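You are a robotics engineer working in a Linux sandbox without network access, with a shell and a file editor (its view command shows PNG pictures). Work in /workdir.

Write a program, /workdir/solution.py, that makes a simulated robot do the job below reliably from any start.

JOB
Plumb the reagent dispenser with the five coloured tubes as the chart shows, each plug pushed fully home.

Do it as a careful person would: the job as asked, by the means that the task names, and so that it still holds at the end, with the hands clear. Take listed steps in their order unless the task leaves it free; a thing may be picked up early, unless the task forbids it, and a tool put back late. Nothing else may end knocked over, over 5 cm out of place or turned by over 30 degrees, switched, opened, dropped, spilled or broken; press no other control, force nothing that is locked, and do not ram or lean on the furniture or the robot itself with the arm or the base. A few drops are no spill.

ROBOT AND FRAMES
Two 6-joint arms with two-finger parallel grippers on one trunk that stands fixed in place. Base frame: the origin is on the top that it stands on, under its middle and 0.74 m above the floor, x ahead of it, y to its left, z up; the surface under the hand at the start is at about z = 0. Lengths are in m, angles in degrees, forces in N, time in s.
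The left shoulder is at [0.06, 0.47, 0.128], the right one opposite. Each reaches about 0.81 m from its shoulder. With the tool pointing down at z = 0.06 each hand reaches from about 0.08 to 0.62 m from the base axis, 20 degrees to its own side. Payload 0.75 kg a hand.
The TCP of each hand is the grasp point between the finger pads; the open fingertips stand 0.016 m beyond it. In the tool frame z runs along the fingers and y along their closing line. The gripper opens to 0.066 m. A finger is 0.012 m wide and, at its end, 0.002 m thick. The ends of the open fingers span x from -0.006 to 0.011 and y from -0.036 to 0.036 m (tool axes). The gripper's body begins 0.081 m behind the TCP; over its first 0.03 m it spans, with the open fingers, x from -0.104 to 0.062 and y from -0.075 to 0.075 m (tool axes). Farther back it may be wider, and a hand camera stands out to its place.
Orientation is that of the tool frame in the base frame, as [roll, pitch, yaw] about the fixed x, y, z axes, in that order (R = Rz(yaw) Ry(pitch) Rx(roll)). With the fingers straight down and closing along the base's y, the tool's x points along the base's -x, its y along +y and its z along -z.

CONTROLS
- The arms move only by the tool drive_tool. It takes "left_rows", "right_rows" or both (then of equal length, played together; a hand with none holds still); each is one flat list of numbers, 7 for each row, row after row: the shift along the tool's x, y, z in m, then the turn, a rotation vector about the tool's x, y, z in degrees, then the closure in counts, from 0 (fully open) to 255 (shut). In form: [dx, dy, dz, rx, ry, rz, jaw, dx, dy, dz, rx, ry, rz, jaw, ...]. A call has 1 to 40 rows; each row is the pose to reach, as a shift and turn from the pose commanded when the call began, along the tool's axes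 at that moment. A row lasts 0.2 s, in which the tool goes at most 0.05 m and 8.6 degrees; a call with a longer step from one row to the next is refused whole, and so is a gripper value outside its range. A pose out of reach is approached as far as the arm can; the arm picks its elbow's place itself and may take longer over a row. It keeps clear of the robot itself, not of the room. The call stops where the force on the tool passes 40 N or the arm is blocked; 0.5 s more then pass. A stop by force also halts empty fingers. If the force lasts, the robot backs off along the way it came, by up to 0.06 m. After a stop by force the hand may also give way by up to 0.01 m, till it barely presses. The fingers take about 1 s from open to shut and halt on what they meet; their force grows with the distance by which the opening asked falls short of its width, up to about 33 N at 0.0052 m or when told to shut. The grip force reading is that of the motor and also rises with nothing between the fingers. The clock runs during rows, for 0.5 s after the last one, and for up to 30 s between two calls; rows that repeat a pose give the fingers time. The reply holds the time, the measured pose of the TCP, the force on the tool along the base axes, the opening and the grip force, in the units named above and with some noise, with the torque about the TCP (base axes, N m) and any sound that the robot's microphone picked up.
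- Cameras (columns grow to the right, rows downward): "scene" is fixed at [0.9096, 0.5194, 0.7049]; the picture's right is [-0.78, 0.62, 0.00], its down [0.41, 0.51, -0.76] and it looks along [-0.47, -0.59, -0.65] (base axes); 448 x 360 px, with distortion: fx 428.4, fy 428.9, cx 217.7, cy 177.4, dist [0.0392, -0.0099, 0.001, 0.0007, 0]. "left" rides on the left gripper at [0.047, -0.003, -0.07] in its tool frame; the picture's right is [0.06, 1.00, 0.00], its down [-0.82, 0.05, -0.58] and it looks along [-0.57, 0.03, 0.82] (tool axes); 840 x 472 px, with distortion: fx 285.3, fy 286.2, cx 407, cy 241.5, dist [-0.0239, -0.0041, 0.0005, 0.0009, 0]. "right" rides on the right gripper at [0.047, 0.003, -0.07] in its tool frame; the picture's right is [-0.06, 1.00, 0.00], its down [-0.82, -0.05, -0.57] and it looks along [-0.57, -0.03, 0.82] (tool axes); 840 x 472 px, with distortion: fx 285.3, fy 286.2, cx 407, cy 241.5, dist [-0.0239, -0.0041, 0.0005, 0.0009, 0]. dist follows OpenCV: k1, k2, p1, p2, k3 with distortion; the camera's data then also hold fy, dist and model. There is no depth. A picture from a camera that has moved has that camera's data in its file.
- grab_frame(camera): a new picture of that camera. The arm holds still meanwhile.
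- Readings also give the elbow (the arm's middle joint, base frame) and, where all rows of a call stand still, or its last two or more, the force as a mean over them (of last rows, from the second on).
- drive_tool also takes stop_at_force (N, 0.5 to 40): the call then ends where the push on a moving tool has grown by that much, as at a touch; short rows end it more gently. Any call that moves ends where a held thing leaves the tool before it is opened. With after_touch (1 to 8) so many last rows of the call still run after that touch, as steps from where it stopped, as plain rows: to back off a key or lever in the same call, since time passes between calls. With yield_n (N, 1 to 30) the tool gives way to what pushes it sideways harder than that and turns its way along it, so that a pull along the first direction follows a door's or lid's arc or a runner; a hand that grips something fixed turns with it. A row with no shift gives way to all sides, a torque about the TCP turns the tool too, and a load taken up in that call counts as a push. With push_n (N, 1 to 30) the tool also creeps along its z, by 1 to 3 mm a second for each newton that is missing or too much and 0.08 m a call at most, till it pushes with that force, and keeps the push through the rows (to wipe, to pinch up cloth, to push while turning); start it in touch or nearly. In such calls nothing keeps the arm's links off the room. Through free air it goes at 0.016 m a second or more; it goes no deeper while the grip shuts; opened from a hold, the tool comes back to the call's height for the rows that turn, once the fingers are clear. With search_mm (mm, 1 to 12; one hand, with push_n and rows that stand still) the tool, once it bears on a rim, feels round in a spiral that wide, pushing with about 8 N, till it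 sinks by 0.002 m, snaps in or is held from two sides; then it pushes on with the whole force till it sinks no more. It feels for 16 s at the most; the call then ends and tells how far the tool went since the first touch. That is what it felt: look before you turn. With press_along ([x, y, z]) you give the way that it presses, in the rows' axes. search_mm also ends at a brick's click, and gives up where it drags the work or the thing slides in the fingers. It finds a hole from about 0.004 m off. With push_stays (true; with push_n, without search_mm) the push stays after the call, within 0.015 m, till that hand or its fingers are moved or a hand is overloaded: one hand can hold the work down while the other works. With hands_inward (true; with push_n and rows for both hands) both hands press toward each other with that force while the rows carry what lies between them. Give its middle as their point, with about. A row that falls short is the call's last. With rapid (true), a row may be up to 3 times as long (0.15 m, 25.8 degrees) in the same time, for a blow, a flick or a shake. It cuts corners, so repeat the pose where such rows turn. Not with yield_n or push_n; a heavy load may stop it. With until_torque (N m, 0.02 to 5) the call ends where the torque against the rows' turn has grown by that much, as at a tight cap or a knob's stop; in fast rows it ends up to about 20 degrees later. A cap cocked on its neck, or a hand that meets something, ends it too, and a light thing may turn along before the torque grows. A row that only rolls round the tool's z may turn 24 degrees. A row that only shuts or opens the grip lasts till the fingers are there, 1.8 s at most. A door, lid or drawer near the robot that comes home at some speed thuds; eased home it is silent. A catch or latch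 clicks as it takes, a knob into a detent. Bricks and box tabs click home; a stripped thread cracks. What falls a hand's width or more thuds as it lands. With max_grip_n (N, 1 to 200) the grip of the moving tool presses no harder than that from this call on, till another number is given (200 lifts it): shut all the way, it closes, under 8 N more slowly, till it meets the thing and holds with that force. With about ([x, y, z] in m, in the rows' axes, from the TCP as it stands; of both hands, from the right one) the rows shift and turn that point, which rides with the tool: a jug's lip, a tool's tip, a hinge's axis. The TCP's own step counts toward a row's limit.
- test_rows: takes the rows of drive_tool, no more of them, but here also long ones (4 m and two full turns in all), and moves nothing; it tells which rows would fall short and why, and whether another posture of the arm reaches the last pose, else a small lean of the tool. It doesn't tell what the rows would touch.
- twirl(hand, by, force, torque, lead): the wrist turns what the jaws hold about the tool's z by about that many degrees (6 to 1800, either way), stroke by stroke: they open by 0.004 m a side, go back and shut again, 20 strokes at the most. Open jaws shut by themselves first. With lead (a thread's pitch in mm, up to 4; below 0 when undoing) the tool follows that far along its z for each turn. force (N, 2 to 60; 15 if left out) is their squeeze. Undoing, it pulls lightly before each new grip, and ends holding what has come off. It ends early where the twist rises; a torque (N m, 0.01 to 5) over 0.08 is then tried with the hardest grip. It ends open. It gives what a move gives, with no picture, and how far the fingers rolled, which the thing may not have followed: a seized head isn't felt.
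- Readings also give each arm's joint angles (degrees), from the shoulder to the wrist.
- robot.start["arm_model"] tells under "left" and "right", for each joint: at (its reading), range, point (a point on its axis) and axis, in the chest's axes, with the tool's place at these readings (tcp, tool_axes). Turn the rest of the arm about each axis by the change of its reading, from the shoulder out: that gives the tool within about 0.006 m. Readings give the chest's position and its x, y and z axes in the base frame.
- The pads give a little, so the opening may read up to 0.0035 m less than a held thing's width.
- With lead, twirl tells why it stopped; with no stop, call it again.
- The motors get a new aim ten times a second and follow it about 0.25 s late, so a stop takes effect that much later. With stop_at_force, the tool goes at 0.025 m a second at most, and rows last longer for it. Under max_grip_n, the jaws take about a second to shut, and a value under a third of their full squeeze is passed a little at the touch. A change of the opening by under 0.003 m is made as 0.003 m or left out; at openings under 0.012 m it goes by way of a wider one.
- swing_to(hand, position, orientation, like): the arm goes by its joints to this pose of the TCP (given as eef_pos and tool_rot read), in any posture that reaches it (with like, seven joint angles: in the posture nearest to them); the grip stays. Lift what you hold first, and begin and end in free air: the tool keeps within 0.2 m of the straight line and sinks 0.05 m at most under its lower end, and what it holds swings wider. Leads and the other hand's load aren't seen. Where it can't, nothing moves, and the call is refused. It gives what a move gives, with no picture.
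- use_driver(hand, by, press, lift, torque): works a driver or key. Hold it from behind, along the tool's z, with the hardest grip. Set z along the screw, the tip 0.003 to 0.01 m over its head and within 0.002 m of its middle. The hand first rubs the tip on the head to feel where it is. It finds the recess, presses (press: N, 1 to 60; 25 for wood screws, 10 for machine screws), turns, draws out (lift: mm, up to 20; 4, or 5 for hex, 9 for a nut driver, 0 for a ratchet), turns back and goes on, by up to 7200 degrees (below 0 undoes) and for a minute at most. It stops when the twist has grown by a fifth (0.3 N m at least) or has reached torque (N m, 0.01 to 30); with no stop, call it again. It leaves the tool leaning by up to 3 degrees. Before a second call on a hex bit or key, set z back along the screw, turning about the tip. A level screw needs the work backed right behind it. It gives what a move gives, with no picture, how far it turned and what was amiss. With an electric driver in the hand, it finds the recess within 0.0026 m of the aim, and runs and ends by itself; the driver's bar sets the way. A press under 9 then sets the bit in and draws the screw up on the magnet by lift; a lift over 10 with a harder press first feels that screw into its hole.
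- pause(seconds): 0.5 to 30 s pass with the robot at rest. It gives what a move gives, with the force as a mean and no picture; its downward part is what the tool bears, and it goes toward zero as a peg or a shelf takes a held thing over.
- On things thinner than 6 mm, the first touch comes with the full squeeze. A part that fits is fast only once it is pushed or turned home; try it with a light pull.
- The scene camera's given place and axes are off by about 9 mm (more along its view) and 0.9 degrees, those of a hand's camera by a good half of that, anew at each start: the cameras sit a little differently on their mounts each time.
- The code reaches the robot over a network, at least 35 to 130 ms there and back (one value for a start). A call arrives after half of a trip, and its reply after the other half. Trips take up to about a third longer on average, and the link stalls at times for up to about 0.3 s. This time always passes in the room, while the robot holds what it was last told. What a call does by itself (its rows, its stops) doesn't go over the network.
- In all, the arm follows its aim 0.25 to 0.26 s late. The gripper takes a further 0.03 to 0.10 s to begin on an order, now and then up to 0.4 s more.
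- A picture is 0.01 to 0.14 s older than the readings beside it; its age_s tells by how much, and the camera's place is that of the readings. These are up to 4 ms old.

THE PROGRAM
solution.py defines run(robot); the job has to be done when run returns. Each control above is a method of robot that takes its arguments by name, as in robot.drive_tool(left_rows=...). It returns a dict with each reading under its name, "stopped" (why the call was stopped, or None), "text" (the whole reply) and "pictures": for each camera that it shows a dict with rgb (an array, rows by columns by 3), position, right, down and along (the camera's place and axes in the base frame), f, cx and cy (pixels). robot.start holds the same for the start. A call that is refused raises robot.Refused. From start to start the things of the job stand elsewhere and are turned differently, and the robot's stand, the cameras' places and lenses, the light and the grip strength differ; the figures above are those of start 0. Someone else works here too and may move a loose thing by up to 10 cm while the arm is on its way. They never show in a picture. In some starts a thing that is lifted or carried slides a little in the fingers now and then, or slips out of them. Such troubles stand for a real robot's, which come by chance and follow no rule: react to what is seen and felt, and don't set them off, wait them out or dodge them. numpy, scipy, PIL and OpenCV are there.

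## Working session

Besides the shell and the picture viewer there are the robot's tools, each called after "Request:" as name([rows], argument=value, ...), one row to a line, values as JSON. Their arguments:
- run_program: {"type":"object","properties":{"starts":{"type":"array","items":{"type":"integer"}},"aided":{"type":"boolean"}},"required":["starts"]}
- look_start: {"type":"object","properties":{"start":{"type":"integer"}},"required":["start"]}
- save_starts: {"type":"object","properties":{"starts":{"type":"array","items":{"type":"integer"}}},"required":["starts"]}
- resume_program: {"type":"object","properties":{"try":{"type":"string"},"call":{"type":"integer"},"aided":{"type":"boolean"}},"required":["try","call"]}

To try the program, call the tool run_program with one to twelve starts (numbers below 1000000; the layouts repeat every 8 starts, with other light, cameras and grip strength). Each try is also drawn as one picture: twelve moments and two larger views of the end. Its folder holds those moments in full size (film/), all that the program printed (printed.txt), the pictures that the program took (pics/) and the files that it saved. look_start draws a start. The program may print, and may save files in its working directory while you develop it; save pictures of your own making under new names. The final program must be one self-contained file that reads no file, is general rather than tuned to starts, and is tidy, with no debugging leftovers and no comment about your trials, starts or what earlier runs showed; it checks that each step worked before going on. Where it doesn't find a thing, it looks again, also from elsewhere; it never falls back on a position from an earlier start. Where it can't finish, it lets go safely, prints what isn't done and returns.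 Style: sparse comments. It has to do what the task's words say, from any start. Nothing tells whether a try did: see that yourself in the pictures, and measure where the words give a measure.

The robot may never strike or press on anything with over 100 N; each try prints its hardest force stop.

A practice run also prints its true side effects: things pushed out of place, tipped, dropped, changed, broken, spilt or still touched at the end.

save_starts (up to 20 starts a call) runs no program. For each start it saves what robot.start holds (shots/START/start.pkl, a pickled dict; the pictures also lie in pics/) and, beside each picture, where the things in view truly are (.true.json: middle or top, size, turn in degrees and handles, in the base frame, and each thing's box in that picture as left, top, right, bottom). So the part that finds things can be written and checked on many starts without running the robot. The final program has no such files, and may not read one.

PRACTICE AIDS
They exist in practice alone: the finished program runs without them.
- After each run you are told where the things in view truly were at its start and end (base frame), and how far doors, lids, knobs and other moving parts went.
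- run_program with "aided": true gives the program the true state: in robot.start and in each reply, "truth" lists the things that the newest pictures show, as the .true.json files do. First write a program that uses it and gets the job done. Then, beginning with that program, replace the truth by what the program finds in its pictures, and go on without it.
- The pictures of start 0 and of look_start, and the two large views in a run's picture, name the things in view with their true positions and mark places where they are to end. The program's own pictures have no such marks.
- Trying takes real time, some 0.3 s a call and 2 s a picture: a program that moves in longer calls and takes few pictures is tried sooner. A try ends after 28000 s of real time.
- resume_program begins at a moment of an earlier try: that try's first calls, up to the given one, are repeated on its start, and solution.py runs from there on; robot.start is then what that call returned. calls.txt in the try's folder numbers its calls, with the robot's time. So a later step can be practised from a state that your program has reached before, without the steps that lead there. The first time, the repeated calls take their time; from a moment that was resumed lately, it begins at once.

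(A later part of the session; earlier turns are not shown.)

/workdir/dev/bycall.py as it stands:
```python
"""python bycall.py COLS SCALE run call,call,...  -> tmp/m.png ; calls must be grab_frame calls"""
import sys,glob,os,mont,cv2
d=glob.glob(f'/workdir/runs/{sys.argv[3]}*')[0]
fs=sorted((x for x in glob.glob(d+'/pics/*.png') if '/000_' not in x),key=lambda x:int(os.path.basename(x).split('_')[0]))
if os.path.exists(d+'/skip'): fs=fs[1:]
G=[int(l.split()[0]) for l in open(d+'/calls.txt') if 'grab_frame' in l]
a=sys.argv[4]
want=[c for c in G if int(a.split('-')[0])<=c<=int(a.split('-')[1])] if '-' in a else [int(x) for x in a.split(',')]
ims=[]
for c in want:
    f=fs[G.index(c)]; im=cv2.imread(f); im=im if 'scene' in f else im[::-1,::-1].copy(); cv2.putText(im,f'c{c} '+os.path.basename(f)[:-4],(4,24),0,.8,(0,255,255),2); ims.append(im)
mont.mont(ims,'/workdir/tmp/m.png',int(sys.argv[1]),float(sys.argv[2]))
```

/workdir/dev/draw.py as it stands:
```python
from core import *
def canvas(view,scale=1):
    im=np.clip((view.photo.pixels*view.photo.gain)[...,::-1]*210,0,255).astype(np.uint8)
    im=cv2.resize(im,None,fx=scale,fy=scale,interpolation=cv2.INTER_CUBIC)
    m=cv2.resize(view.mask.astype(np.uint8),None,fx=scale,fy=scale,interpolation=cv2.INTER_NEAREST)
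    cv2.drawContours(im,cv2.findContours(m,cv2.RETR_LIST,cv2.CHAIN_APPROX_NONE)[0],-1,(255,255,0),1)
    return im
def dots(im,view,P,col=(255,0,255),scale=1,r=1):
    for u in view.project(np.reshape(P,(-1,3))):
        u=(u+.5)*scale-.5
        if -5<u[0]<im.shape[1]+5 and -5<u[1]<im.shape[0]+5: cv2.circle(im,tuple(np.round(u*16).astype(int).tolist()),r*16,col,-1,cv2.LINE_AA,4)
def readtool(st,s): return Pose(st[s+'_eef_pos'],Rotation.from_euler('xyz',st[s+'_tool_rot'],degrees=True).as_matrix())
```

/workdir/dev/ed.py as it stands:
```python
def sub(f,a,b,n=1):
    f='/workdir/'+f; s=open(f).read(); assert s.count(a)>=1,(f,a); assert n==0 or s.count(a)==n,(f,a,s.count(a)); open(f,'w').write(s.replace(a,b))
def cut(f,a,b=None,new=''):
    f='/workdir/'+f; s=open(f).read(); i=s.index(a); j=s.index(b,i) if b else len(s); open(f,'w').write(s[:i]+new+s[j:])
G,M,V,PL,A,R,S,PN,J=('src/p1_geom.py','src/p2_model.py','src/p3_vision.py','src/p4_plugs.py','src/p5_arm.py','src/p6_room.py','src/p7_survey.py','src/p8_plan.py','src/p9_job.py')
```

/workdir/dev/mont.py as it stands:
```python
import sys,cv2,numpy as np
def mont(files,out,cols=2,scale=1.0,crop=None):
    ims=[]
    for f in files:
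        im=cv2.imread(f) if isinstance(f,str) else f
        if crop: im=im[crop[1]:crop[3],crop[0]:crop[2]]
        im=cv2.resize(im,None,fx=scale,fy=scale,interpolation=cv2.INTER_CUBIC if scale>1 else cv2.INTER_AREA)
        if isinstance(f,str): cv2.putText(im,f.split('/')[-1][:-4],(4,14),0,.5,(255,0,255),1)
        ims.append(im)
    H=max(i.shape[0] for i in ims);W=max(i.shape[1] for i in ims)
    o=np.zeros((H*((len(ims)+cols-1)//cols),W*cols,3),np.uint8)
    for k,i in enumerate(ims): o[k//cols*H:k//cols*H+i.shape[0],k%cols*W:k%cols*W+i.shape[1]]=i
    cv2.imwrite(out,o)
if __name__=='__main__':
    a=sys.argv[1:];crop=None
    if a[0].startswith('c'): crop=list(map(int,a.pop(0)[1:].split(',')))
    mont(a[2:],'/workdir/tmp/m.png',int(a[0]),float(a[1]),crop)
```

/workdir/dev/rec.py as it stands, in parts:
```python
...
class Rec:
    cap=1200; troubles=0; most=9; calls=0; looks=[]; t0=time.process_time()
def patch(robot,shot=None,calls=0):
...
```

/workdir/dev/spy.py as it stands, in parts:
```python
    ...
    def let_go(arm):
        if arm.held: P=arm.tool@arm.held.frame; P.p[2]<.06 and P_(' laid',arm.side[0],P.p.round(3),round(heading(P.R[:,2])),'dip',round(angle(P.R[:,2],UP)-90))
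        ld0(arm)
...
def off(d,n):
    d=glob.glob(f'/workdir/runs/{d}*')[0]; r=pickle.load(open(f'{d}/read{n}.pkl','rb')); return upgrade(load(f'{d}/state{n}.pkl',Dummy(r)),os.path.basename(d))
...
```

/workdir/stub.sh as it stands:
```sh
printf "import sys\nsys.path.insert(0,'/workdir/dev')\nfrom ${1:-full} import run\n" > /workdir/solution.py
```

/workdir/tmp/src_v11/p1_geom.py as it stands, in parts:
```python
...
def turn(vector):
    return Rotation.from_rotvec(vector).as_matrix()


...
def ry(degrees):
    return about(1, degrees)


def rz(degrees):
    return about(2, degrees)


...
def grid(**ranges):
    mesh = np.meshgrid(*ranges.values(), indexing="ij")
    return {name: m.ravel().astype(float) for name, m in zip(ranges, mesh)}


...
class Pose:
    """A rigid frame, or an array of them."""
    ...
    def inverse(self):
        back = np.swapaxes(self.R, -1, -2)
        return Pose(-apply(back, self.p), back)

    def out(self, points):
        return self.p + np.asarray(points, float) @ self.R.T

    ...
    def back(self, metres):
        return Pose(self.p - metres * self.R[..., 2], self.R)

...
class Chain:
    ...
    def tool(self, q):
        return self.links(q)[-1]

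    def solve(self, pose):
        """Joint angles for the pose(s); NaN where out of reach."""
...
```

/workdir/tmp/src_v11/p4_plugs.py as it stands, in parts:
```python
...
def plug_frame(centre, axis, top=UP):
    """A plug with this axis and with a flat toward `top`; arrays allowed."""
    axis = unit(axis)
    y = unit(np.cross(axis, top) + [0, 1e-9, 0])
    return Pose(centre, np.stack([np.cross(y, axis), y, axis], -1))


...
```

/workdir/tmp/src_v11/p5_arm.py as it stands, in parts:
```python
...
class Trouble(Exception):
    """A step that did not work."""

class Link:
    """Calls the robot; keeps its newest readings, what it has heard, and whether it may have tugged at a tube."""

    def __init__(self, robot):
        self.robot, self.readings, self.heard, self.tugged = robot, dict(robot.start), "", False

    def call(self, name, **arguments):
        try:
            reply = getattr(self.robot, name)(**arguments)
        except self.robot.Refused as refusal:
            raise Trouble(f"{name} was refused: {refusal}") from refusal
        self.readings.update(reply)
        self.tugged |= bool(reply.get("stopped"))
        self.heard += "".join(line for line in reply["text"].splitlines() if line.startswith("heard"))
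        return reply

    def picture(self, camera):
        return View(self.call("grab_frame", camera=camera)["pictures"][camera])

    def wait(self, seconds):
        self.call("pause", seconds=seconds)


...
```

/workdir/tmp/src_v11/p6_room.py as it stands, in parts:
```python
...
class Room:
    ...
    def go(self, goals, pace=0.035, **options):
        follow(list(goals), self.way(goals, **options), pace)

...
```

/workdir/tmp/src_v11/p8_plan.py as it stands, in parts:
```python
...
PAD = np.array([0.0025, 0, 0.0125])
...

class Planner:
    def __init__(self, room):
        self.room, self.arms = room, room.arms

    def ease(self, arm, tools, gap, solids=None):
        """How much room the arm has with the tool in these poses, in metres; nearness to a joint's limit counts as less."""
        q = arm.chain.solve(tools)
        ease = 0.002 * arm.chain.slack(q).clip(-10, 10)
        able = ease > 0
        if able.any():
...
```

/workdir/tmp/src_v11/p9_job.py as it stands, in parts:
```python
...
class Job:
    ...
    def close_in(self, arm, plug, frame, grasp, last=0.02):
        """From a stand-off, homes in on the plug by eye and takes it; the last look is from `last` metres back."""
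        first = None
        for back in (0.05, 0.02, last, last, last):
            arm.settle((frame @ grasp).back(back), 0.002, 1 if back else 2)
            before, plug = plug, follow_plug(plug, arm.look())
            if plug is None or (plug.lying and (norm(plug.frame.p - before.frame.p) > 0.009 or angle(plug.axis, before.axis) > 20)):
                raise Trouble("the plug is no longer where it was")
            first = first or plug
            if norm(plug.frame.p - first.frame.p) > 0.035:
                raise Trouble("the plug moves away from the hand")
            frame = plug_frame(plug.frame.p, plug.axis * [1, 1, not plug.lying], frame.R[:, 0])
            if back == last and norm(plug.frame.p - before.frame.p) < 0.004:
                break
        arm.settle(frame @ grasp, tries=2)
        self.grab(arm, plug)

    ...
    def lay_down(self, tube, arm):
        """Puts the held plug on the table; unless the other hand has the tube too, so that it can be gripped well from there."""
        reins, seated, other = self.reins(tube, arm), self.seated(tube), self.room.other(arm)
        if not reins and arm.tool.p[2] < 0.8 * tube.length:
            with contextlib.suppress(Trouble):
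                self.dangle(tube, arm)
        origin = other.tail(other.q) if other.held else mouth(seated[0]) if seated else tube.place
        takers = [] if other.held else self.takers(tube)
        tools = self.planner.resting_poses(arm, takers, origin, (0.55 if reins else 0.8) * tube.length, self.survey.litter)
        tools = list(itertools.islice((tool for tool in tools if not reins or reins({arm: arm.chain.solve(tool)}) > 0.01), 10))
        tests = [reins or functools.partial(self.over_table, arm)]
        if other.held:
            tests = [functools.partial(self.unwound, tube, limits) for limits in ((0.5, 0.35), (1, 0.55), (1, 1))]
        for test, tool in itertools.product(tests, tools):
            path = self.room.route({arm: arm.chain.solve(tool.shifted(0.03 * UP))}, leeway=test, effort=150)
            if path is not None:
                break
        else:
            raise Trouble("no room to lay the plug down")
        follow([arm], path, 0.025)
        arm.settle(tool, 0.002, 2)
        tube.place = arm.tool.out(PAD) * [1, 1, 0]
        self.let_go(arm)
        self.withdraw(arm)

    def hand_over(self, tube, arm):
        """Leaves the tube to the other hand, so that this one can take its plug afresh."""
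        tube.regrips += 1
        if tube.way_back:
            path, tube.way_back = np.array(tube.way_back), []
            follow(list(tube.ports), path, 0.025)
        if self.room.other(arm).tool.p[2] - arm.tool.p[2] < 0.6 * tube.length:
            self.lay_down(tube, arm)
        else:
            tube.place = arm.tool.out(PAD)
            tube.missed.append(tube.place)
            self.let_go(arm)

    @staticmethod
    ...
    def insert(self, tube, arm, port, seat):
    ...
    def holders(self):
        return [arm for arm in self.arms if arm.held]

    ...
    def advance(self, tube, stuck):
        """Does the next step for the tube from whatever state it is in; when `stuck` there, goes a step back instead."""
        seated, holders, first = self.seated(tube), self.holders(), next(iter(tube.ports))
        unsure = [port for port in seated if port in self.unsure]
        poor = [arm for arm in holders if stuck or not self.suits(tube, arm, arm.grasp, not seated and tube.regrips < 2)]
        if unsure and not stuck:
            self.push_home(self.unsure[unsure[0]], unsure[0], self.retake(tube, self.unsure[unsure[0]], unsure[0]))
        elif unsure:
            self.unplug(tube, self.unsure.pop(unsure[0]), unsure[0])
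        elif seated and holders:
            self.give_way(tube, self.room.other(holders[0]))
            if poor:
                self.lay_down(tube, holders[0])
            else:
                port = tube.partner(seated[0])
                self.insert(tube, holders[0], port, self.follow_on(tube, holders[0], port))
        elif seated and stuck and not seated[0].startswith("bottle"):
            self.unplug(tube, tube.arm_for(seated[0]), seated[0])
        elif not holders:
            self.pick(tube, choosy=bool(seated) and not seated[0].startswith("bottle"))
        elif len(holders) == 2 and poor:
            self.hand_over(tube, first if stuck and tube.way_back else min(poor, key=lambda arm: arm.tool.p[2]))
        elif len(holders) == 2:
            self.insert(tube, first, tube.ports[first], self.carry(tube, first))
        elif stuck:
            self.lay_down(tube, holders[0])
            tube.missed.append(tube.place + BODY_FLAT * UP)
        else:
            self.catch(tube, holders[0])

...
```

```bash
cd /workdir/dev; awk '$2>1080 && $2<1700 {printf "%s:%s:%s ", $1,int($2),substr($4,1,1)}' ../runs/062_start90/calls.txt; echo; awk '$2>1120 && $2<1420 && /grab/ {print $1}' ../runs/062_start90/calls.txt | tr '\n' ' '
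```

```text
720:1082:d 721:1082:g 722:1091:d 723:1097:d 724:1098:g 725:1100:d 726:1100:g 727:1102:d 728:1102:g 729:1108:d 730:1109:d 731:1109:g 732:1111:d 733:1111:g 734:1114:d 735:1117:d 736:1118:d 737:1118:g 738:1119:d 739:1120:d 740:1120:g 741:1122:d 742:1122:g 743:1124:d 744:1126:d 745:1127:d 746:1127:g 747:1128:d 748:1128:g 749:1130:d 750:1130:g 751:1132:d 752:1133:d 753:1133:g 754:1136:d 755:1137:g 756:1138:d 757:1140:d 758:1141:d 759:1141:g 760:1143:d 761:1144:d 762:1144:g 763:1147:d 764:1147:g 765:1149:d 766:1152:d 767:1153:d 768:1153:g 769:1154:d 770:1154:g 771:1156:d 772:1157:d 773:1158:d 774:1159:d 775:1159:g 776:1165:d 777:1171:d 778:1172:s 779:1175:d 780:1177:p 781:1184:d 782:1186:p 783:1191:d 784:1193:p 785:1196:d 786:1196:g 787:1197:p 788:1197:g 789:1200:d 790:1200:g 791:1205:d 792:1212:d 793:1216:d 794:1216:g 795:1217:p 796:1217:g 797:1219:d 798:1219:g 799:1223:d 800:1226:d 801:1230:d 802:1230:g 803:1231:p 804:1231:g 805:1233:d 806:1233:g 807:1235:d 808:1237:d 809:1238:d 810:1238:g 811:1240:d 812:1240:g 813:1241:d 814:1241:g 815:1242:d 816:1243:d 817:1244:d 818:1244:g 819:1244:g 820:1254:d 821:1263:d 822:1268:d 823:1270:d 824:1271:d 825:1272:d 826:1273:d 827:1277:d 828:1279:d 829:1284:d 830:1285:d 831:1285:g 832:1289:d 833:1296:d 834:1297:d 835:1297:g 836:1305:d 837:1307:d 838:1308:g 839:1311:d 840:1314:d 841:1314:g 842:1320:d 843:1320:g 844:1322:d 845:1323:g 846:1329:d 847:1335:d 848:1335:g 849:1338:d 850:1339:g 851:1344:d 852:1344:g 853:1347:d 854:1347:g 855:1356:d 856:1361:d 857:1361:g 858:1368:d 859:1369:s 860:1369:g 861:1375:d 862:1383:d 863:1391:d 864:1391:g 865:1397:d 866:1398:g 867:1400:d 868:1400:g 869:1401:d 870:1406:d 871:1407:d 872:1407:g 873:1408:d 874:1408:g 875:1409:d 876:1410:d 877:1411:d 878:1412:d 879:1412:g 880:1419:d 881:1424:d 882:1429:d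 883:1430:p 884:1438:d 885:1439:p 886:1442:d 887:1444:p 888:1448:d 889:1448:g 890:1450:p 891:1450:g 892:1451:d 893:1451:g 894:1456:d 895:1461:d 896:1465:d 897:1465:g 898:1467:p 899:1467:g 900:1468:d 901:1468:g 902:1473:d 903:1478:d 904:1482:d 905:1483:s 906:1483:g 907:1484:p 908:1484:g 909:1485:d 910:1486:g 911:1488:d 912:1489:d 913:1490:d 914:1490:g 915:1492:d 916:1492:g 917:1493:d 918:1493:g 919:1494:d 920:1495:d 921:1496:d 922:1496:g 923:1496:g 924:1498:d 925:1499:d 926:1505:d 927:1509:d 928:1510:d 929:1514:d 930:1516:d 931:1516:g 932:1517:p 933:1517:g 934:1519:d 935:1519:g 936:1523:d 937:1525:d 938:1529:d 939:1529:g 940:1530:p 941:1530:g 942:1532:d 943:1532:g 944:1537:d 945:1540:d 946:1544:d 947:1544:g 948:1546:p 949:1546:g 950:1547:d 951:1547:g 952:1549:d 953:1551:d 954:1552:d 955:1552:g 956:1553:d 957:1553:g 958:1554:d 959:1555:g 960:1556:d 961:1556:d 962:1557:d 963:1558:g 964:1558:g 965:1560:d 966:1561:d 967:1566:d 968:1569:d 969:1571:d 970:1574:d 971:1576:d 972:1576:g 973:1577:p 974:1577:g 975:1579:d 976:1580:g 977:1584:d 978:1586:s 979:1587:d 980:1591:d 981:1591:g 982:1592:p 983:1592:g 984:1593:d 985:1593:g 986:1599:d 987:1600:d 988:1604:d 989:1604:g 990:1605:p 991:1605:g 992:1607:d 993:1607:g 994:1609:d 995:1611:d 996:1612:d 997:1612:g 998:1614:d 999:1614:g 1000:1615:d 1001:1616:d 1002:1616:g 1003:1617:d 1004:1617:d 1005:1619:d 1006:1619:g 1007:1619:g 1008:1620:d 1009:1622:d 1010:1627:d 1011:1629:d 1012:1633:d 1013:1635:d 1014:1635:g 1015:1636:p 1016:1636:g 1017:1638:d 1018:1638:g 1019:1642:d 1020:1648:d 1021:1652:d 1022:1652:g 1023:1653:p 1024:1654:g 1025:1662:p 1026:1662:g 1027:1665:d 1028:1665:g 1029:1669:d 1030:1675:d 1031:1679:d 1032:1680:g 1033:1681:p 1034:1681:g 1035:1682:d 1036:1682:g 1037:1685:d 1038:1686:d 1039:1687:d 1040:1687:g 1041:1688:d 1042:1688:g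 1043:1690:d 1044:1690:g 1045:1691:d 1046:1691:d 1047:1693:d 1048:1693:g 1049:1693:g 1050:1694:d 1051:1695:d 
740 742 746 748 750 753 755 759 762 764 768 770 775 786 788 790 794 796 798 802 804 806 810 812 814 818 819 831 835 838 841 843 845 848 850 852 854 857 860 864 866 868 872 874 879 
```

```bash
cd /workdir/dev; python bycall.py 4 0.38 062_start90 755,759,768,775,788,796,804,814,818,819,831,835,879,891,908,922,923,933,963,964
```

```text
(no output)
```

View /workdir/tmp/m.png

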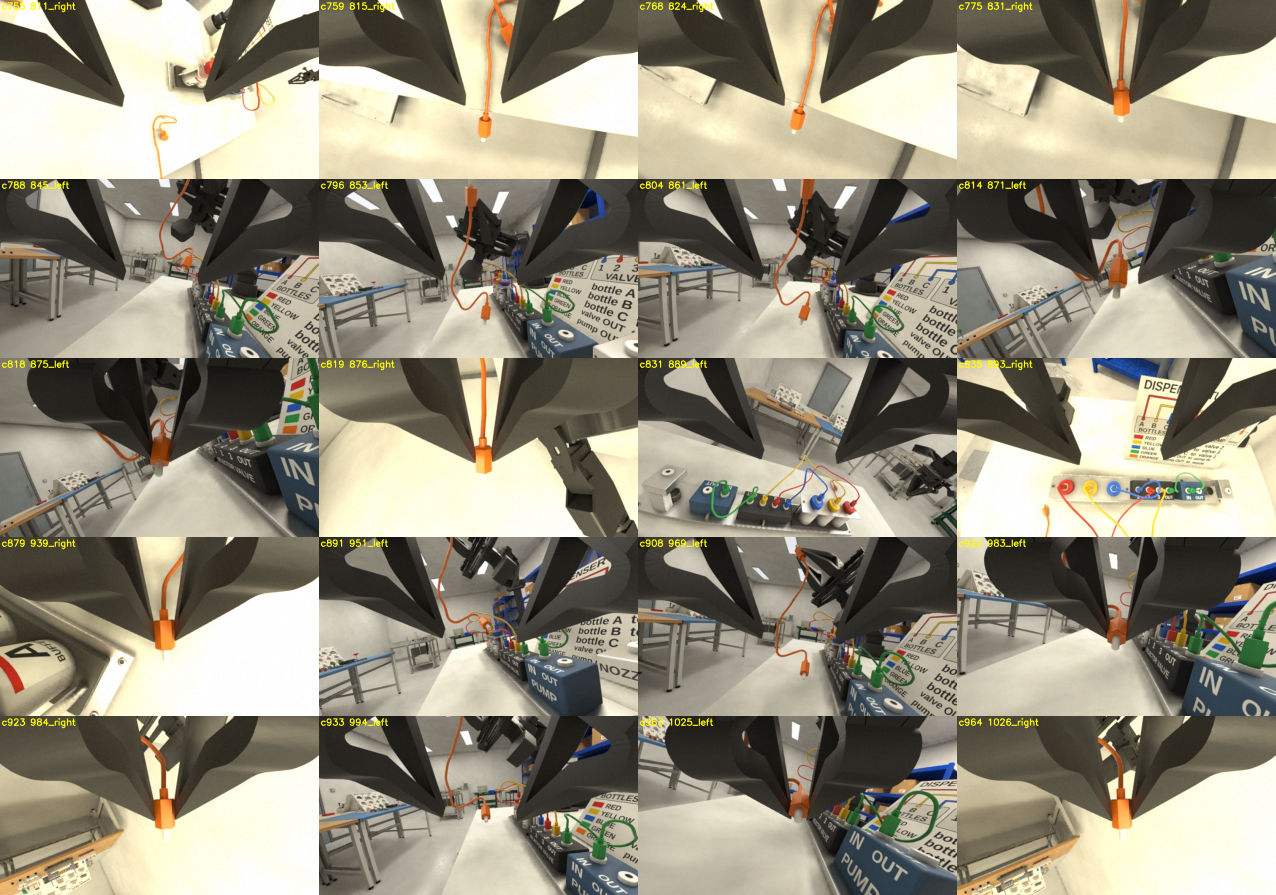

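```bash
cd /workdir/runs; grep -h TROUBLE 0[45]*/log.txt | sed -E 's/ TROUBLE [0-9]+ //; s/\[\(.*\)\] //; s/ \[\] / /' | cut -c1-170 | sort | uniq -c | sort -rn | head -24; grep -B4 -H "TROUBLE.*out of reach.*take_hanging" 0[45]*/log.txt | cut -c1-230 | head -50
```

```text
      9 no loose plug within reach ['advance', 'pick']
      6 the plug could not be lined up with valve 3 ['advance', 'insert', 'find_bore', 'align']
      6 a hand is held back ['advance', 'carry', 'creep']
      5 no room to lay the plug down ['advance', 'hand_over', 'lay_down']
      4 the plug is no longer where it was ['advance', 'pick', 'close_in']
      4 the bore of nozzle was not found ['advance', 'insert', 'find_bore']
      3 the fingers did not close on the plug ['advance', 'pick', 'close_in', 'grab']
      3 a pose is out of reach ['advance', 'catch', 'take_hanging', 'close_in', 'settle', 'slide', 'straight']
      2 the plug slipped out of the fingers ['advance', 'insert', 'find_bore', 'align', 'locate', 'inspect']
      2 the fingers did not close on the plug ['advance', 'catch', 'take_hanging', 'close_in', 'grab']
      2 no clear way to the ports ['advance', 'carry']
      1 the plug moves away from the hand ['advance', 'catch', 'take_hanging', 'close_in']
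      1 the plug is no longer where it was ['advance', 'catch', 'take_hanging', 'close_in']
      1 the plug in valve 2 is not home ['advance', 'insert', 'push_home']
      1 the plug in nozzle is not home ['advance', 'insert', 'push_home']
      1 the plug in bottle B is not home ['advance', 'insert', 'push_home']
      1 the fingers did not close on the plug ['advance', 'retake', 'grab']
      1 the arm did not get to its pose: stopped in row 3 (right hand): the force on the tool passed its limit at 40 N (the readings are from after the stop); the commanded pose 
      1 the arm did not get to its pose: stopped in row 24 (left hand): the held thing left the tool; the commanded pose is now the measured one ['advance', 'hand_over', 'lay_dow
055_start74/log.txt- hanging want [0.11 0.06 0.13] at [0.11  0.061 0.13 ] held l [0.087 0.059 0.377] [0.5  0.3  0.81] tilt 15 cost 11.0 lean 59 clear 6
055_start74/log.txt- follow 148 [-2.9  1.9  5.9 -5.3  9.5 -0.3] tilt 9
055_start74/log.txt- <drag r c634 684 deepest 17> follow 149 [ 1.  -2.6  0.1 -3.6 -1.   0.5] tilt 6
055_start74/log.txt- <drag r c636 760 deepest 16>
055_start74/log.txt: TROUBLE 638 a pose is out of reach [([0.108, 0.06, 0.136], 25.0, 8), ([0.082, 0.061, 0.384], -49.0, 145)] ['advance', 'catch', 'take_hanging', 'close_in', 'settle', 'slide', 'straight']
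--
058_start80/log.txt- follow 107 [ 2.9  1.4 -0.8 -0.8  5.6 -0.4] tilt 8
058_start80/log.txt- follow 108 [ 0.4  1.4 -0.7  0.3  2.1  2.1] tilt 6
058_start80/log.txt- follow 109 [14.4  4.2  0.9  0.5 -2.3  3.1] tilt 8
058_start80/log.txt-
058_start80/log.txt: TROUBLE 450 a pose is out of reach [([0.096, 0.211, 0.118], -66.0, 40), ([0.106, 0.031, 0.492], -75.0, 158)] ['advance', 'catch', 'take_hanging', 'close_in', 'settle', 'slide', 'straight']
--
058_start85/log.txt- hanging want [0.11 0.06 0.07] at [0.107 0.062 0.069] held l [0.137 0.041 0.482] [ 0.14 -0.48  0.87] tilt 11 cost 4.2 lean 47 clear 16
058_start85/log.txt- follow 128 [ 4.4  1.4 -2.9 -4.9 11.5  2. ] tilt 4
058_start85/log.txt- follow 129 [ -0.9   0.1   0.3  -1.7  -2.4 -60.5] tilt 5
058_start85/log.txt-
058_start85/log.txt: TROUBLE 497 a pose is out of reach [([0.136, 0.04, 0.484], -73.0, 151), ([0.109, 0.063, 0.066], -66.0, 5)] ['advance', 'catch', 'take_hanging', 'close_in', 'settle', 'slide', 'straight']
```

```bash
cd /workdir; python - <<'E'
import sys; sys.path.insert(0,'/workdir/dev')
from ed import *
sub(A,'''class Link:
''','''class NoRoom(Trouble):
    """A step that was not begun, for want of room."""


class Link:
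''')
sub(J,'raise Trouble("no room to lay the plug down")','raise NoRoom("no room to lay the plug down")')
sub(J,'''        """Leaves the tube to the other hand, so that this one can take its plug afresh."""
''','''        """Leaves the tube to the other hand, so that this one can take its plug afresh; only the lower hand may just let go."""
''')
sub(J,'''            self.lay_down(tube, arm)
        else:
            tube.place = arm.tool.out(PAD)
            tube.missed.append(tube.place)
            self.let_go(arm)
''','''            with contextlib.suppress(NoRoom):
                self.lay_down(tube, arm)
        if arm.held:
            lower = min(self.arms, key=lambda one: one.tool.p[2])
            tube.place = lower.tool.out(PAD)
            tube.missed.append(tube.place)
            self.let_go(lower)
''')
sub(J,'''        elif stuck:
            self.lay_down(tube, holders[0])
''','''        elif stuck or tube.regrips > 2:
            tube.regrips = 0
            self.lay_down(tube, holders[0])
''')
sub(J,'''            frame = plug_frame(plug.frame.p, plug.axis * [1, 1, not plug.lying], frame.R[:, 0])
''','''            frame = plug_frame(plug.frame.p, plug.axis * [1, 1, not plug.lying], frame.R[:, 0])
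            frame = frame if plug.lying else within_reach(arm, frame, grasp)
''')
sub(PN,'''class Planner:
''','''def within_reach(arm, frame, grasp):
    """A hanging plug's frame, turned as little as brings the grasp within the arm's reach."""
    g = grid(roll=np.arange(-24, 25, 4), tip=np.arange(-6, 7, 2))
    frames = frame @ Pose(np.zeros((len(g["tip"]), 3)), rz(g["roll"]) @ ry(g["tip"]))
    slack = np.minimum(*(arm.chain.slack(arm.chain.solve((frames @ grasp).back(back))) for back in (0, 0.02)))
    return frames[np.argmin(np.abs(g["roll"]) / 10 + np.abs(g["tip"]) / 5 - np.minimum(slack, 0))]


class Planner:
''')
E
cd dev; cat > k30.py <<'E'
from spy import *
import re
# how near the limits are the catches, and what does within_reach do under axis errors
rng=np.random.default_rng(0); out=[]
for d in sorted(glob.glob('/workdir/runs/05[58]_start*')):
    for m in re.finditer(r"## call (\d+) .* (\w+) seated \[\] held \['l', 'r'\]",open(d+'/log.txt').read()):
        try: job=off(os.path.basename(d),int(m[1]))
        except Exception as e: continue
        a=min(job.arms,key=lambda a:a.tool.p[2]); g=a.grasp; f=a.tool@g.inverse(); bad=good=0; dev=[]
        for k in range(20):
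            f2=Pose(f.p+rng.normal(0,.003,3),turn(np.radians(rng.normal(0,7,3))*[1,1,0])@f.R)
            s0=a.chain.slack(a.chain.solve(f2@g)); f3=within_reach(a,f2,g); s1=a.chain.slack(a.chain.solve(f3@g)); bad+=s0<-3; good+=s1<-3
        out.append((m[2],a.side[0],round(float(a.chain.slack(a.q))),int(bad),int(good)))
print([o for o in out if o[3]]); print(len(out),sum(o[3] for o in out),sum(o[4] for o in out))
E
python k30.py
```

```text
[('blue', 'r', 18, 1, 0), ('yellow', 'r', 12, 3, 0), ('red', 'l', 14, 1, 0), ('yellow', 'r', 18, 1, 0), ('green', 'r', 3, 8, 0), ('green', 'r', 10, 2, 0), ('green', 'r', 6, 4, 0), ('red', 'l', 2, 8, 0), ('green', 'r', 6, 2, 0), ('yellow', 'l', 22, 1, 0), ('yellow', 'l', 15, 2, 0), ('yellow', 'l', 15, 2, 0), ('yellow', 'l', 15, 1, 0), ('yellow', 'r', 1, 3, 0), ('green', 'r', 2, 9, 1), ('green', 'r', 2, 7, 0), ('red', 'l', 13, 1, 0), ('yellow', 'r', 13, 1, 0), ('green', 'r', -5, 7, 0), ('red', 'l', 8, 4, 0)]
92 68 1
```

```bash
cd /workdir; sh stub.sh; sed -i 's/cap=1200; troubles=0; most=9/cap=1300; troubles=0; most=12/' dev/rec.py
```

```text
(no output)
```

Request:
run_program(starts=[95,96,98,99,100,101,103], aided=true)

```text
start 95: the program ran to its end; ended at 1087 s after 692 calls; force stops 0; side effects: none; picture: runs/063_start95/film.png
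truly, at the start (base frame, m): red tube middle [0.201, -0.162, 0.003]; red plug middle [0.239, -0.047, 0.007], turned -106.0 degrees; red plug middle [0.204, -0.037, 0.007], turned -100.0 degrees; yellow tube middle [0.258, 0.143, 0.003]; yellow plug middle [0.252, 0.024, 0.007], turned -100.0 degrees; yellow plug middle [0.217, 0.033, 0.007], turned -108.0 degrees; blue tube middle [0.296, 0.29, 0.003]; blue plug middle [0.344, 0.215, 0.007], turned -66.0 degrees; blue plug middle [0.31, 0.202, 0.007], turned -65.0 degrees; green tube middle [0.344, 0.051, 0.003]; green plug middle [0.333, -0.032, 0.007], turned -108.0 degrees; green plug middle [0.299, -0.02, 0.007], turned -99.0 degrees; orange tube middle [0.346, -0.198, 0.003]; orange plug middle [0.316, -0.114, 0.007], turned -50.0 degrees; orange plug middle [0.285, -0.133, 0.007], turned -55.0 degrees; rinse bottle middle [0.125, -0.107, 0.064], turned 90.0 degrees
truly, at the end (base frame, m): red tube middle [0.152, -0.1, 0.174]; red plug middle [0.125, 0.014, 0.07], turned -97.0 degrees; yellow tube middle [0.171, -0.054, 0.153]; yellow plug middle [0.125, 0.05, 0.07], turned 174.0 degrees; yellow plug middle [0.125, -0.175, 0.129], turned -48.0 degrees; blue tube middle [0.123, -0.045, 0.176]; blue plug middle [0.125, -0.022, 0.07], turned -124.0 degrees; blue plug middle [0.125, -0.107, 0.129], turned -86.0 degrees; green tube middle [0.15, 0.124, 0.136]; green plug middle [0.125, 0.086, 0.07], turned -115.0 degrees; green plug middle [0.125, 0.152, 0.082], turned 5.0 degrees; orange tube middle [0.148, 0.246, 0.117]; orange plug middle [0.125, 0.272, 0.116], turned -72.0 degrees; orange plug middle [0.125, 0.192, 0.082], turned -73.0 degrees; dye bottle middle [0.125, -0.175, 0.064], turned 90.0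 degrees
<c661 the arm did not get to its pose: it fell short> gauge 6 [0.1, 0.1, 0.2, -0.1, 0.1, -0.2, 0.3, -0.4, -0.3, 0.2]
All five tubes are plumbed.
MB 535 calls 692 cpu 149 pecks [1, 1, 1, 1, 1, 1, 2, 1, 1, 1] homes [0.2, 0.3, 0.2, -0.2, 0.1, -0.1, 0.3, -0.6, -0.3, 0.1, 0.1, 0.1, 0.3, 0.2, 0.7, -0.4, -0.3, -0.1, -0.2, 0.2, 0.1, -0.2]

start 96: the program ran to its end; ended at 1232 s after 808 calls; force stops 0; side effects: none; picture: runs/063_start96/film.png
truly, at the start (base frame, m): red tube middle [0.557, -0.224, 0.005]; red plug middle [0.486, -0.119, 0.008], turned -143.0 degrees; red plug middle [0.468, -0.146, 0.007], turned 148.0 degrees; yellow tube middle [0.462, 0.119, 0.003]; yellow plug middle [0.506, 0.009, 0.007], turned -62.0 degrees; yellow plug middle [0.471, 0.001, 0.007], turned -86.0 degrees; blue tube middle [0.562, 0.24, 0.003]; blue plug middle [0.581, 0.153, 0.007], turned -86.0 degrees; blue plug middle [0.545, 0.153, 0.007], turned -86.0 degrees; green tube middle [0.56, 0.034, 0.003]; green plug middle [0.587, -0.045, 0.007], turned -82.0 degrees; green plug middle [0.551, -0.049, 0.007], turned -72.0 degrees; orange tube middle [0.555, -0.24, 0.006]; orange plug middle [0.6, -0.163, 0.008], turned 154.0 degrees; orange plug middle [0.567, -0.153, 0.008], turned 157.0 degrees; tubing chart middle [0.193, 0.145, 0.133], turned 80.0 degrees
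truly, at the end (base frame, m): red tube middle [0.414, -0.159, 0.166]; red plug middle [0.375, -0.293, 0.129], turned -61.0 degrees; red plug middle [0.375, -0.036, 0.07], turned -136.0 degrees; yellow tube middle [0.427, -0.107, 0.164]; yellow plug middle [0.375, 0.0, 0.07], turned -106.0 degrees; yellow plug middle [0.375, -0.225, 0.129], turned -90.0 degrees; blue tube middle [0.401, -0.126, 0.126]; blue plug middle [0.375, -0.156, 0.129], turned -104.0 degrees; blue plug middle [0.375, -0.072, 0.07], turned -89.0 degrees; green tube middle [0.364, 0.065, 0.095]; green plug middle [0.375, 0.036, 0.07], turned 109.0 degrees; green plug middle [0.375, 0.103, 0.082], turned 86.0 degrees; orange tube middle [0.399, 0.186, 0.118]; orange plug middle [0.375, 0.222, 0.116], turned -78.0 degrees; orange plug middle [0.375, 0.142, 0.082], turned -6.0 degrees; buffer bottle middle [0.375, -0.293, 0.064], turned 90.0 degrees
gauge 10 [0.7, -0.0, -0.4, 0.0, -0.5, -0.2, -0.4, 0.1, 0.4, 0.2]
All five tubes are plumbed.
MB 530 calls 808 cpu 179 pecks [1, 1, 1, 7, 1, 2, 1, 1, 1, 2] homes [0.6, 0.3, 0.1, -0.2, -0.1, -0.1, -0.2, -0.2, 0.6, 0.6, -4.6, 0.7, 0.8, 0.3, 0.8, 0.9, -0.6, -0.0, 0.2, -0.4, -0.5, -0.4, 0.1, 0.4, 0.0, -0.2, 0.2]

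start 98: the program ran to its end; ended at 1219 s after 766 calls; force stops 0; side effects: none; picture: runs/063_start98/film.png
truly, at the start (base frame, m): red tube middle [0.478, -0.254, 0.003]; red plug middle [0.501, -0.132, 0.007], turned -81.0 degrees; red plug middle [0.465, -0.13, 0.007], turned -81.0 degrees; yellow tube middle [0.48, 0.137, 0.003]; yellow plug middle [0.51, 0.022, 0.007], turned -68.0 degrees; yellow plug middle [0.475, 0.018, 0.007], turned -93.0 degrees; blue tube middle [0.556, 0.274, 0.003]; blue plug middle [0.562, 0.186, 0.007], turned -94.0 degrees; blue plug middle [0.526, 0.191, 0.007], turned -94.0 degrees; green tube middle [0.584, -0.021, 0.003]; green plug middle [0.574, -0.105, 0.007], turned -107.0 degrees; green plug middle [0.54, -0.093, 0.007], turned -98.0 degrees; orange tube middle [0.604, -0.29, 0.003]; orange plug middle [0.593, -0.202, 0.007], turned -63.0 degrees; orange plug middle [0.559, -0.214, 0.007], turned -66.0 degrees; tubing chart middle [0.171, 0.101, 0.133], turned 86.0 degrees
truly, at the end (base frame, m): red tube middle [0.424, -0.158, 0.165]; red plug middle [0.375, -0.293, 0.129], turned -91.0 degrees; red plug middle [0.375, -0.036, 0.07], turned -130.0 degrees; yellow tube middle [0.401, -0.104, 0.19]; yellow plug middle [0.375, 0.0, 0.07], turned -110.0 degrees; yellow plug middle [0.376, -0.224, 0.129], turned -90.0 degrees; blue tube middle [0.395, -0.12, 0.119]; blue plug middle [0.376, -0.156, 0.129], turned -64.0 degrees; blue plug middle [0.375, -0.072, 0.07], turned -91.0 degrees; green tube middle [0.4, 0.097, 0.126]; green plug middle [0.376, 0.102, 0.082], turned -114.0 degrees; green plug middle [0.375, 0.036, 0.07], turned -12.0 degrees; orange tube middle [0.394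, 0.184, 0.113]; orange plug middle [0.375, 0.222, 0.116], turned -103.0 degrees; orange plug middle [0.375, 0.142, 0.082], turned -95.0 degrees; buffer bottle middle [0.375, -0.293, 0.064], turned 90.0 degrees
gauge 8 [0.5, 0.1, -0.2, -0.1, -0.2, 0.3, -0.5, 0.1, -0.1, 0.0]
All five tubes are plumbed.
MB 526 calls 766 cpu 173 pecks [1, 1, 1, 1, 1, 1, 1, 1, 1, 1] homes [0.6, 0.1, 0.2, -0.1, 0.3, -0.1, 0.1, 0.1, 0.5, -0.2, 0.5, 0.1, 1.1, -0.2, 1.0, -0.2, 0.9, -0.3, 0.3, -0.2, -0.1, 0.1, -0.5, -0.1, 0.0, -0.5]

start 99: the program ran to its end; ended at 1104 s after 740 calls; force stops 0; side effects: none; picture: runs/063_start99/film.png
truly, at the start (base frame, m): red tube middle [0.484, -0.177, 0.003]; red plug middle [0.508, -0.055, 0.007], turned -81.0 degrees; red plug middle [0.472, -0.053, 0.007], turned -81.0 degrees; yellow tube middle [0.495, 0.207, 0.003]; yellow plug middle [0.494, 0.085, 0.007], turned -153.0 degrees; yellow plug middle [0.461, 0.099, 0.007], turned -173.0 degrees; blue tube middle [0.544, 0.256, 0.003]; blue plug middle [0.559, 0.169, 0.007], turned -88.0 degrees; blue plug middle [0.523, 0.17, 0.007], turned -88.0 degrees; green tube middle [0.566, 0.011, 0.003]; green plug middle [0.582, -0.072, 0.007], turned -90.0 degrees; green plug middle [0.546, -0.07, 0.007], turned -81.0 degrees; orange tube middle [0.564, -0.338, 0.003]; orange plug middle [0.567, -0.25, 0.007], turned -74.0 degrees; orange plug middle [0.531, -0.256, 0.007], turned -77.0 degrees; tubing chart middle [0.188, 0.148, 0.133], turned 89.0 degrees
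truly, at the end (base frame, m): red tube middle [0.413, -0.153, 0.164]; red plug middle [0.375, -0.293, 0.129], turned -90.0 degrees; red plug middle [0.375, -0.036, 0.07], turned -114.0 degrees; yellow tube middle [0.422, -0.121, 0.138]; yellow plug middle [0.375, -0.001, 0.07], turned -114.0 degrees; yellow plug middle [0.375, -0.225, 0.129], turned -78.0 degrees; blue tube middle [0.382, -0.092, 0.168]; blue plug middle [0.375, -0.072, 0.07], turned -75.0 degrees; blue plug middle [0.375, -0.156, 0.129], turned -27.0 degrees; green tube middle [0.366, 0.089, 0.094]; green plug middle [0.375, 0.036, 0.07], turned -111.0 degrees; green plug middle [0.375, 0.102, 0.082], turned -101.0 degrees; orange tube middle [0.4, 0.193, 0.118]; orange plug middle [0.375, 0.222, 0.116], turned -89.0 degrees; orange plug middle [0.375, 0.142, 0.082], turned -97.0 degrees; buffer bottle middle [0.375, -0.293, 0.064], turned 90.0 degrees
gauge 8 [-0.1, 0.1, -0.6, 0.2, -0.3, -0.0, -0.4, -0.1, 0.1, -0.6]
All five tubes are plumbed.
MB 536 calls 740 cpu 160 pecks [1, 1, 1, 5, 1, 1, 1, 1, 1, 1] homes [1.3, 0.1, -0.0, -0.2, 0.1, -0.1, 0.4, 0.7, -0.1, -0.0, -0.1, 0.1, -0.6, 0.2, 0.8, -0.3, -0.4, -0.0, -0.2, -0.1, 0.1, 0.9, -0.7, -0.6]

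start 100: the program ran to its end; ended at 1207 s after 765 calls; force stops 0; side effects: none; picture: runs/063_start100/film.png
truly, at the start (base frame, m): red tube middle [0.474, -0.253, 0.003]; red plug middle [0.497, -0.131, 0.007], turned -85.0 degrees; red plug middle [0.461, -0.13, 0.007], turned -78.0 degrees; yellow tube middle [0.49, 0.08, 0.003]; yellow plug middle [0.503, -0.04, 0.007], turned -94.0 degrees; yellow plug middle [0.468, -0.031, 0.007], turned -122.0 degrees; blue tube middle [0.532, 0.147, 0.003]; blue plug middle [0.56, 0.063, 0.007], turned -80.0 degrees; blue plug middle [0.524, 0.058, 0.007], turned -80.0 degrees; green tube middle [0.57, 0.021, 0.003]; green plug middle [0.6, -0.044, 0.007], turned -91.0 degrees; green plug middle [0.564, -0.044, 0.007], turned -174.0 degrees; orange tube middle [0.525, -0.28, 0.003]; orange plug middle [0.555, -0.196, 0.007], turned -93.0 degrees; orange plug middle [0.519, -0.191, 0.007], turned -94.0 degrees; rinse bottle middle [0.375, -0.157, 0.064], turned 90.0 degrees
truly, at the end (base frame, m): red tube middle [0.417, -0.159, 0.164]; red plug middle [0.375, -0.293, 0.129], turned -96.0 degrees; red plug middle [0.375, -0.036, 0.07], turned -160.0 degrees; yellow tube middle [0.415, -0.101, 0.154]; yellow plug middle [0.376, -0.225, 0.129], turned -87.0 degrees; yellow plug middle [0.375, 0.0, 0.07], turned -45.0 degrees; blue tube middle [0.407, -0.101, 0.152]; blue plug middle [0.375, -0.073, 0.07], turned -75.0 degrees; blue plug middle [0.376, -0.157, 0.129], turned -23.0 degrees; green tube middle [0.376, 0.092, 0.123]; green plug middle [0.375, 0.102, 0.082], turned -48.0 degrees; green plug middle [0.375, 0.036, 0.07], turned -42.0 degrees; orange tube middle [0.346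, 0.164, 0.155]; orange plug middle [0.375, 0.142, 0.082], turned -95.0 degrees; orange plug middle [0.375, 0.222, 0.116], turned -127.0 degrees; buffer bottle middle [0.375, -0.293, 0.064], turned 90.0 degrees
@605 green tube: the fingers did not close on the plug
gauge 5 [0.0, 0.3, 0.9, -0.3, 0.3, -0.3, -0.1, -0.0, -0.3, -0.4]
All five tubes are plumbed.
MB 530 calls 765 cpu 173 pecks [1, 1, 1, 1, 1, 1, 1, 1, 1, 1] homes [0.2, -0.0, 0.6, -0.3, 0.4, 0.1, -0.0, -0.0, 0.3, -0.0, -2.6, 0.0, 0.3, 0.9, 0.3, -0.1, -0.4, -0.3, -0.3, -0.0, -0.3]

start 101: the program ran to its end; ended at 1552 s after 957 calls; force stops 1, the hardest at 40 N; side effects: plumb orange tube a is still touched; picture: runs/063_start101/film.png
truly, at the start (base frame, m): red tube middle [0.478, -0.282, 0.003]; red plug middle [0.487, -0.158, 0.007], turned -74.0 degrees; red plug middle [0.451, -0.161, 0.007], turned -74.0 degrees; yellow tube middle [0.5, 0.025, 0.003]; yellow plug middle [0.508, -0.09, 0.007], turned -127.0 degrees; yellow plug middle [0.465, -0.093, 0.007], turned -97.0 degrees; blue tube middle [0.583, 0.234, 0.003]; blue plug middle [0.605, 0.148, 0.007], turned -84.0 degrees; blue plug middle [0.569, 0.146, 0.007], turned -83.0 degrees; green tube middle [0.575, 0.033, 0.003]; green plug middle [0.535, -0.049, 0.007], turned -123.0 degrees; green plug middle [0.49, 0.011, 0.007], turned 52.0 degrees; orange tube middle [0.566, -0.215, 0.003]; orange plug middle [0.58, -0.127, 0.007], turned -82.0 degrees; orange plug middle [0.544, -0.129, 0.007], turned -85.0 degrees; rinse bottle middle [0.375, -0.157, 0.064], turned 90.0 degrees
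truly, at the end (base frame, m): red tube middle [0.352, -0.152, 0.177]; red plug middle [0.375, -0.293, 0.129], turned -90.0 degrees; red plug middle [0.375, -0.036, 0.07], turned -128.0 degrees; yellow tube middle [0.436, -0.115, 0.132]; yellow plug middle [0.375, 0.0, 0.07], turned -35.0 degrees; yellow plug middle [0.375, -0.224, 0.129], turned -81.0 degrees; blue tube middle [0.397, -0.129, 0.122]; blue plug middle [0.375, -0.157, 0.129], turned -87.0 degrees; blue plug middle [0.375, -0.072, 0.07], turned -95.0 degrees; green tube middle [0.359, 0.095, 0.078]; green plug middle [0.375, 0.103, 0.083], turned -102.0 degrees; green plug middle [0.375, 0.036, 0.07], turned 35.0 degrees; orange tube middle [0.368, 0.177, 0.189]; orange plug middle [0.374, 0.138, 0.116], turned -173.0 degrees; orange plug middle [0.375, 0.222, 0.116], turned -132.0 degrees; tubing chart middle [0.163, 0.047, 0.133], turned 83.0 degrees
<LAG c593 29> <LAG c595 40> <LAG c597 26> <LAG c600 28> <c606 the arm did not get to its pose: stopped in row 11 (right hand): the arm was blocked (forearm on something outside); the commanded pose is now the measured one> @606 green tube: the arm did not get to its pose: stopped in row 11 (right hand): the arm was blocked (forearm on something outside); the commanded pose is now the measured one
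<c608 the arm did not get to its pose: stopped in row 6 (left hand): the force on the tool passed its limit at 40 N (the readings are from after the stop); the commanded pose is now the measured one> @608 green tube: the arm did not get to its pose: stopped in row 6 (left hand): the force on the tool passed its limit at 40 N (the readings are from after the stop); the commanded pose is now the measured one
<c610 the arm did not get to its pose: stopped in row 3 (right hand): the held thing left the tool; the commanded pose is now the measured one> @610 green tube: the arm did not get to its pose: stopped in row 3 (right hand): the held thing left the tool; the commanded pose is now the measured one
<c611 the arm did not get to its pose: it fell short> @623 green tube: the plug is no longer where it was
@643 green tube: the fingers did not close on the plug
gauge 9 [-0.5, -0.2, 0.2, -0.1, 1.2, inf, -0.0, -0.0, 0.0, -0.5]
@899 orange tube: the fingers did not close on the plug
@921 orange tube: the fingers did not close on the plug
@957 orange tube: a pose is out of reach
@957 orange tube: no room to lay the plug down
@957 orange tube: no room to lay the plug down
@957 orange tube: no room to lay the plug down
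@957 orange tube: no room to lay the plug down
@957 orange tube: no room to lay the plug down
@957 orange tube: no room to lay the plug down
@957 orange tube: no room to lay the plug down
@957 orange tube: no room to lay the plug down
@957 orange tube: no room to lay the plug down
CAP
MB 527 calls 957 cpu 227 pecks [1, 1, 1, 1, 5, 1, 1, 1, 1, 1] homes [0.0, 0.1, 0.0, -0.1, 0.5, 0.1, -0.3, 0.5, 0.0, -0.3, -0.5, 0.2, -0.2, -0.1, -0.0, 1.2, 0.9, 1.5, -5.5, None, -0.5, 7.4, -0.0, 0.0, 1.2, 0.3, None]

start 103: the program ran to its end; ended at 1112 s after 757 calls; force stops 0; side effects: none; picture: runs/063_start103/film.png
truly, at the start (base frame, m): red tube middle [0.201, -0.162, 0.003]; red plug middle [0.239, -0.047, 0.007], turned -106.0 degrees; red plug middle [0.204, -0.037, 0.007], turned -100.0 degrees; yellow tube middle [0.258, 0.143, 0.003]; yellow plug middle [0.252, 0.024, 0.007], turned -100.0 degrees; yellow plug middle [0.217, 0.033, 0.007], turned -108.0 degrees; blue tube middle [0.296, 0.29, 0.003]; blue plug middle [0.344, 0.215, 0.007], turned -66.0 degrees; blue plug middle [0.31, 0.202, 0.007], turned -65.0 degrees; green tube middle [0.344, 0.051, 0.003]; green plug middle [0.333, -0.032, 0.007], turned -108.0 degrees; green plug middle [0.299, -0.02, 0.007], turned -99.0 degrees; orange tube middle [0.346, -0.198, 0.003]; orange plug middle [0.316, -0.114, 0.007], turned -50.0 degrees; orange plug middle [0.285, -0.133, 0.007], turned -55.0 degrees; rinse bottle middle [0.125, -0.107, 0.064], turned 90.0 degrees
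truly, at the end (base frame, m): red tube middle [0.112, -0.098, 0.196]; red plug middle [0.125, -0.243, 0.129], turned -77.0 degrees; red plug middle [0.125, 0.014, 0.07], turned -94.0 degrees; yellow tube middle [0.147, -0.051, 0.193]; yellow plug middle [0.125, 0.05, 0.07], turned -179.0 degrees; yellow plug middle [0.125, -0.175, 0.129], turned -108.0 degrees; blue tube middle [0.133, -0.044, 0.174]; blue plug middle [0.125, -0.022, 0.07], turned -135.0 degrees; blue plug middle [0.125, -0.107, 0.129], turned -76.0 degrees; green tube middle [0.157, 0.118, 0.115]; green plug middle [0.125, 0.086, 0.07], turned -96.0 degrees; green plug middle [0.125, 0.152, 0.082], turned 6.0 degrees; orange tube middle [0.149, 0.246, 0.118]; orange plug middle [0.125, 0.272, 0.116], turned -73.0 degrees; orange plug middle [0.125, 0.192, 0.082], turned -73.0 degrees; buffer bottle middle [0.125, -0.243, 0.064], turned 90.0 degrees
@612 yellow tube: the fingers did not close on the plug
gauge 6 [0.5, 0.3, 0.3, 0.5, -0.1, 0.3, 0.6, 0.4, -0.5, 0.3]
All five tubes are plumbed.
MB 523 calls 757 cpu 165 pecks [1, 1, 2, 1, 1, 1, 1, 2, 1, 1] homes [0.6, 0.1, 0.2, -0.1, -0.4, 0.2, 0.5, 0.1, -0.1, -0.4, 0.5, 0.3, 0.6, 0.4, 0.3, 0.5, -0.1, -0.5, 0.9, 0.7, -0.2, 0.3, 0.3, -0.2]
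```

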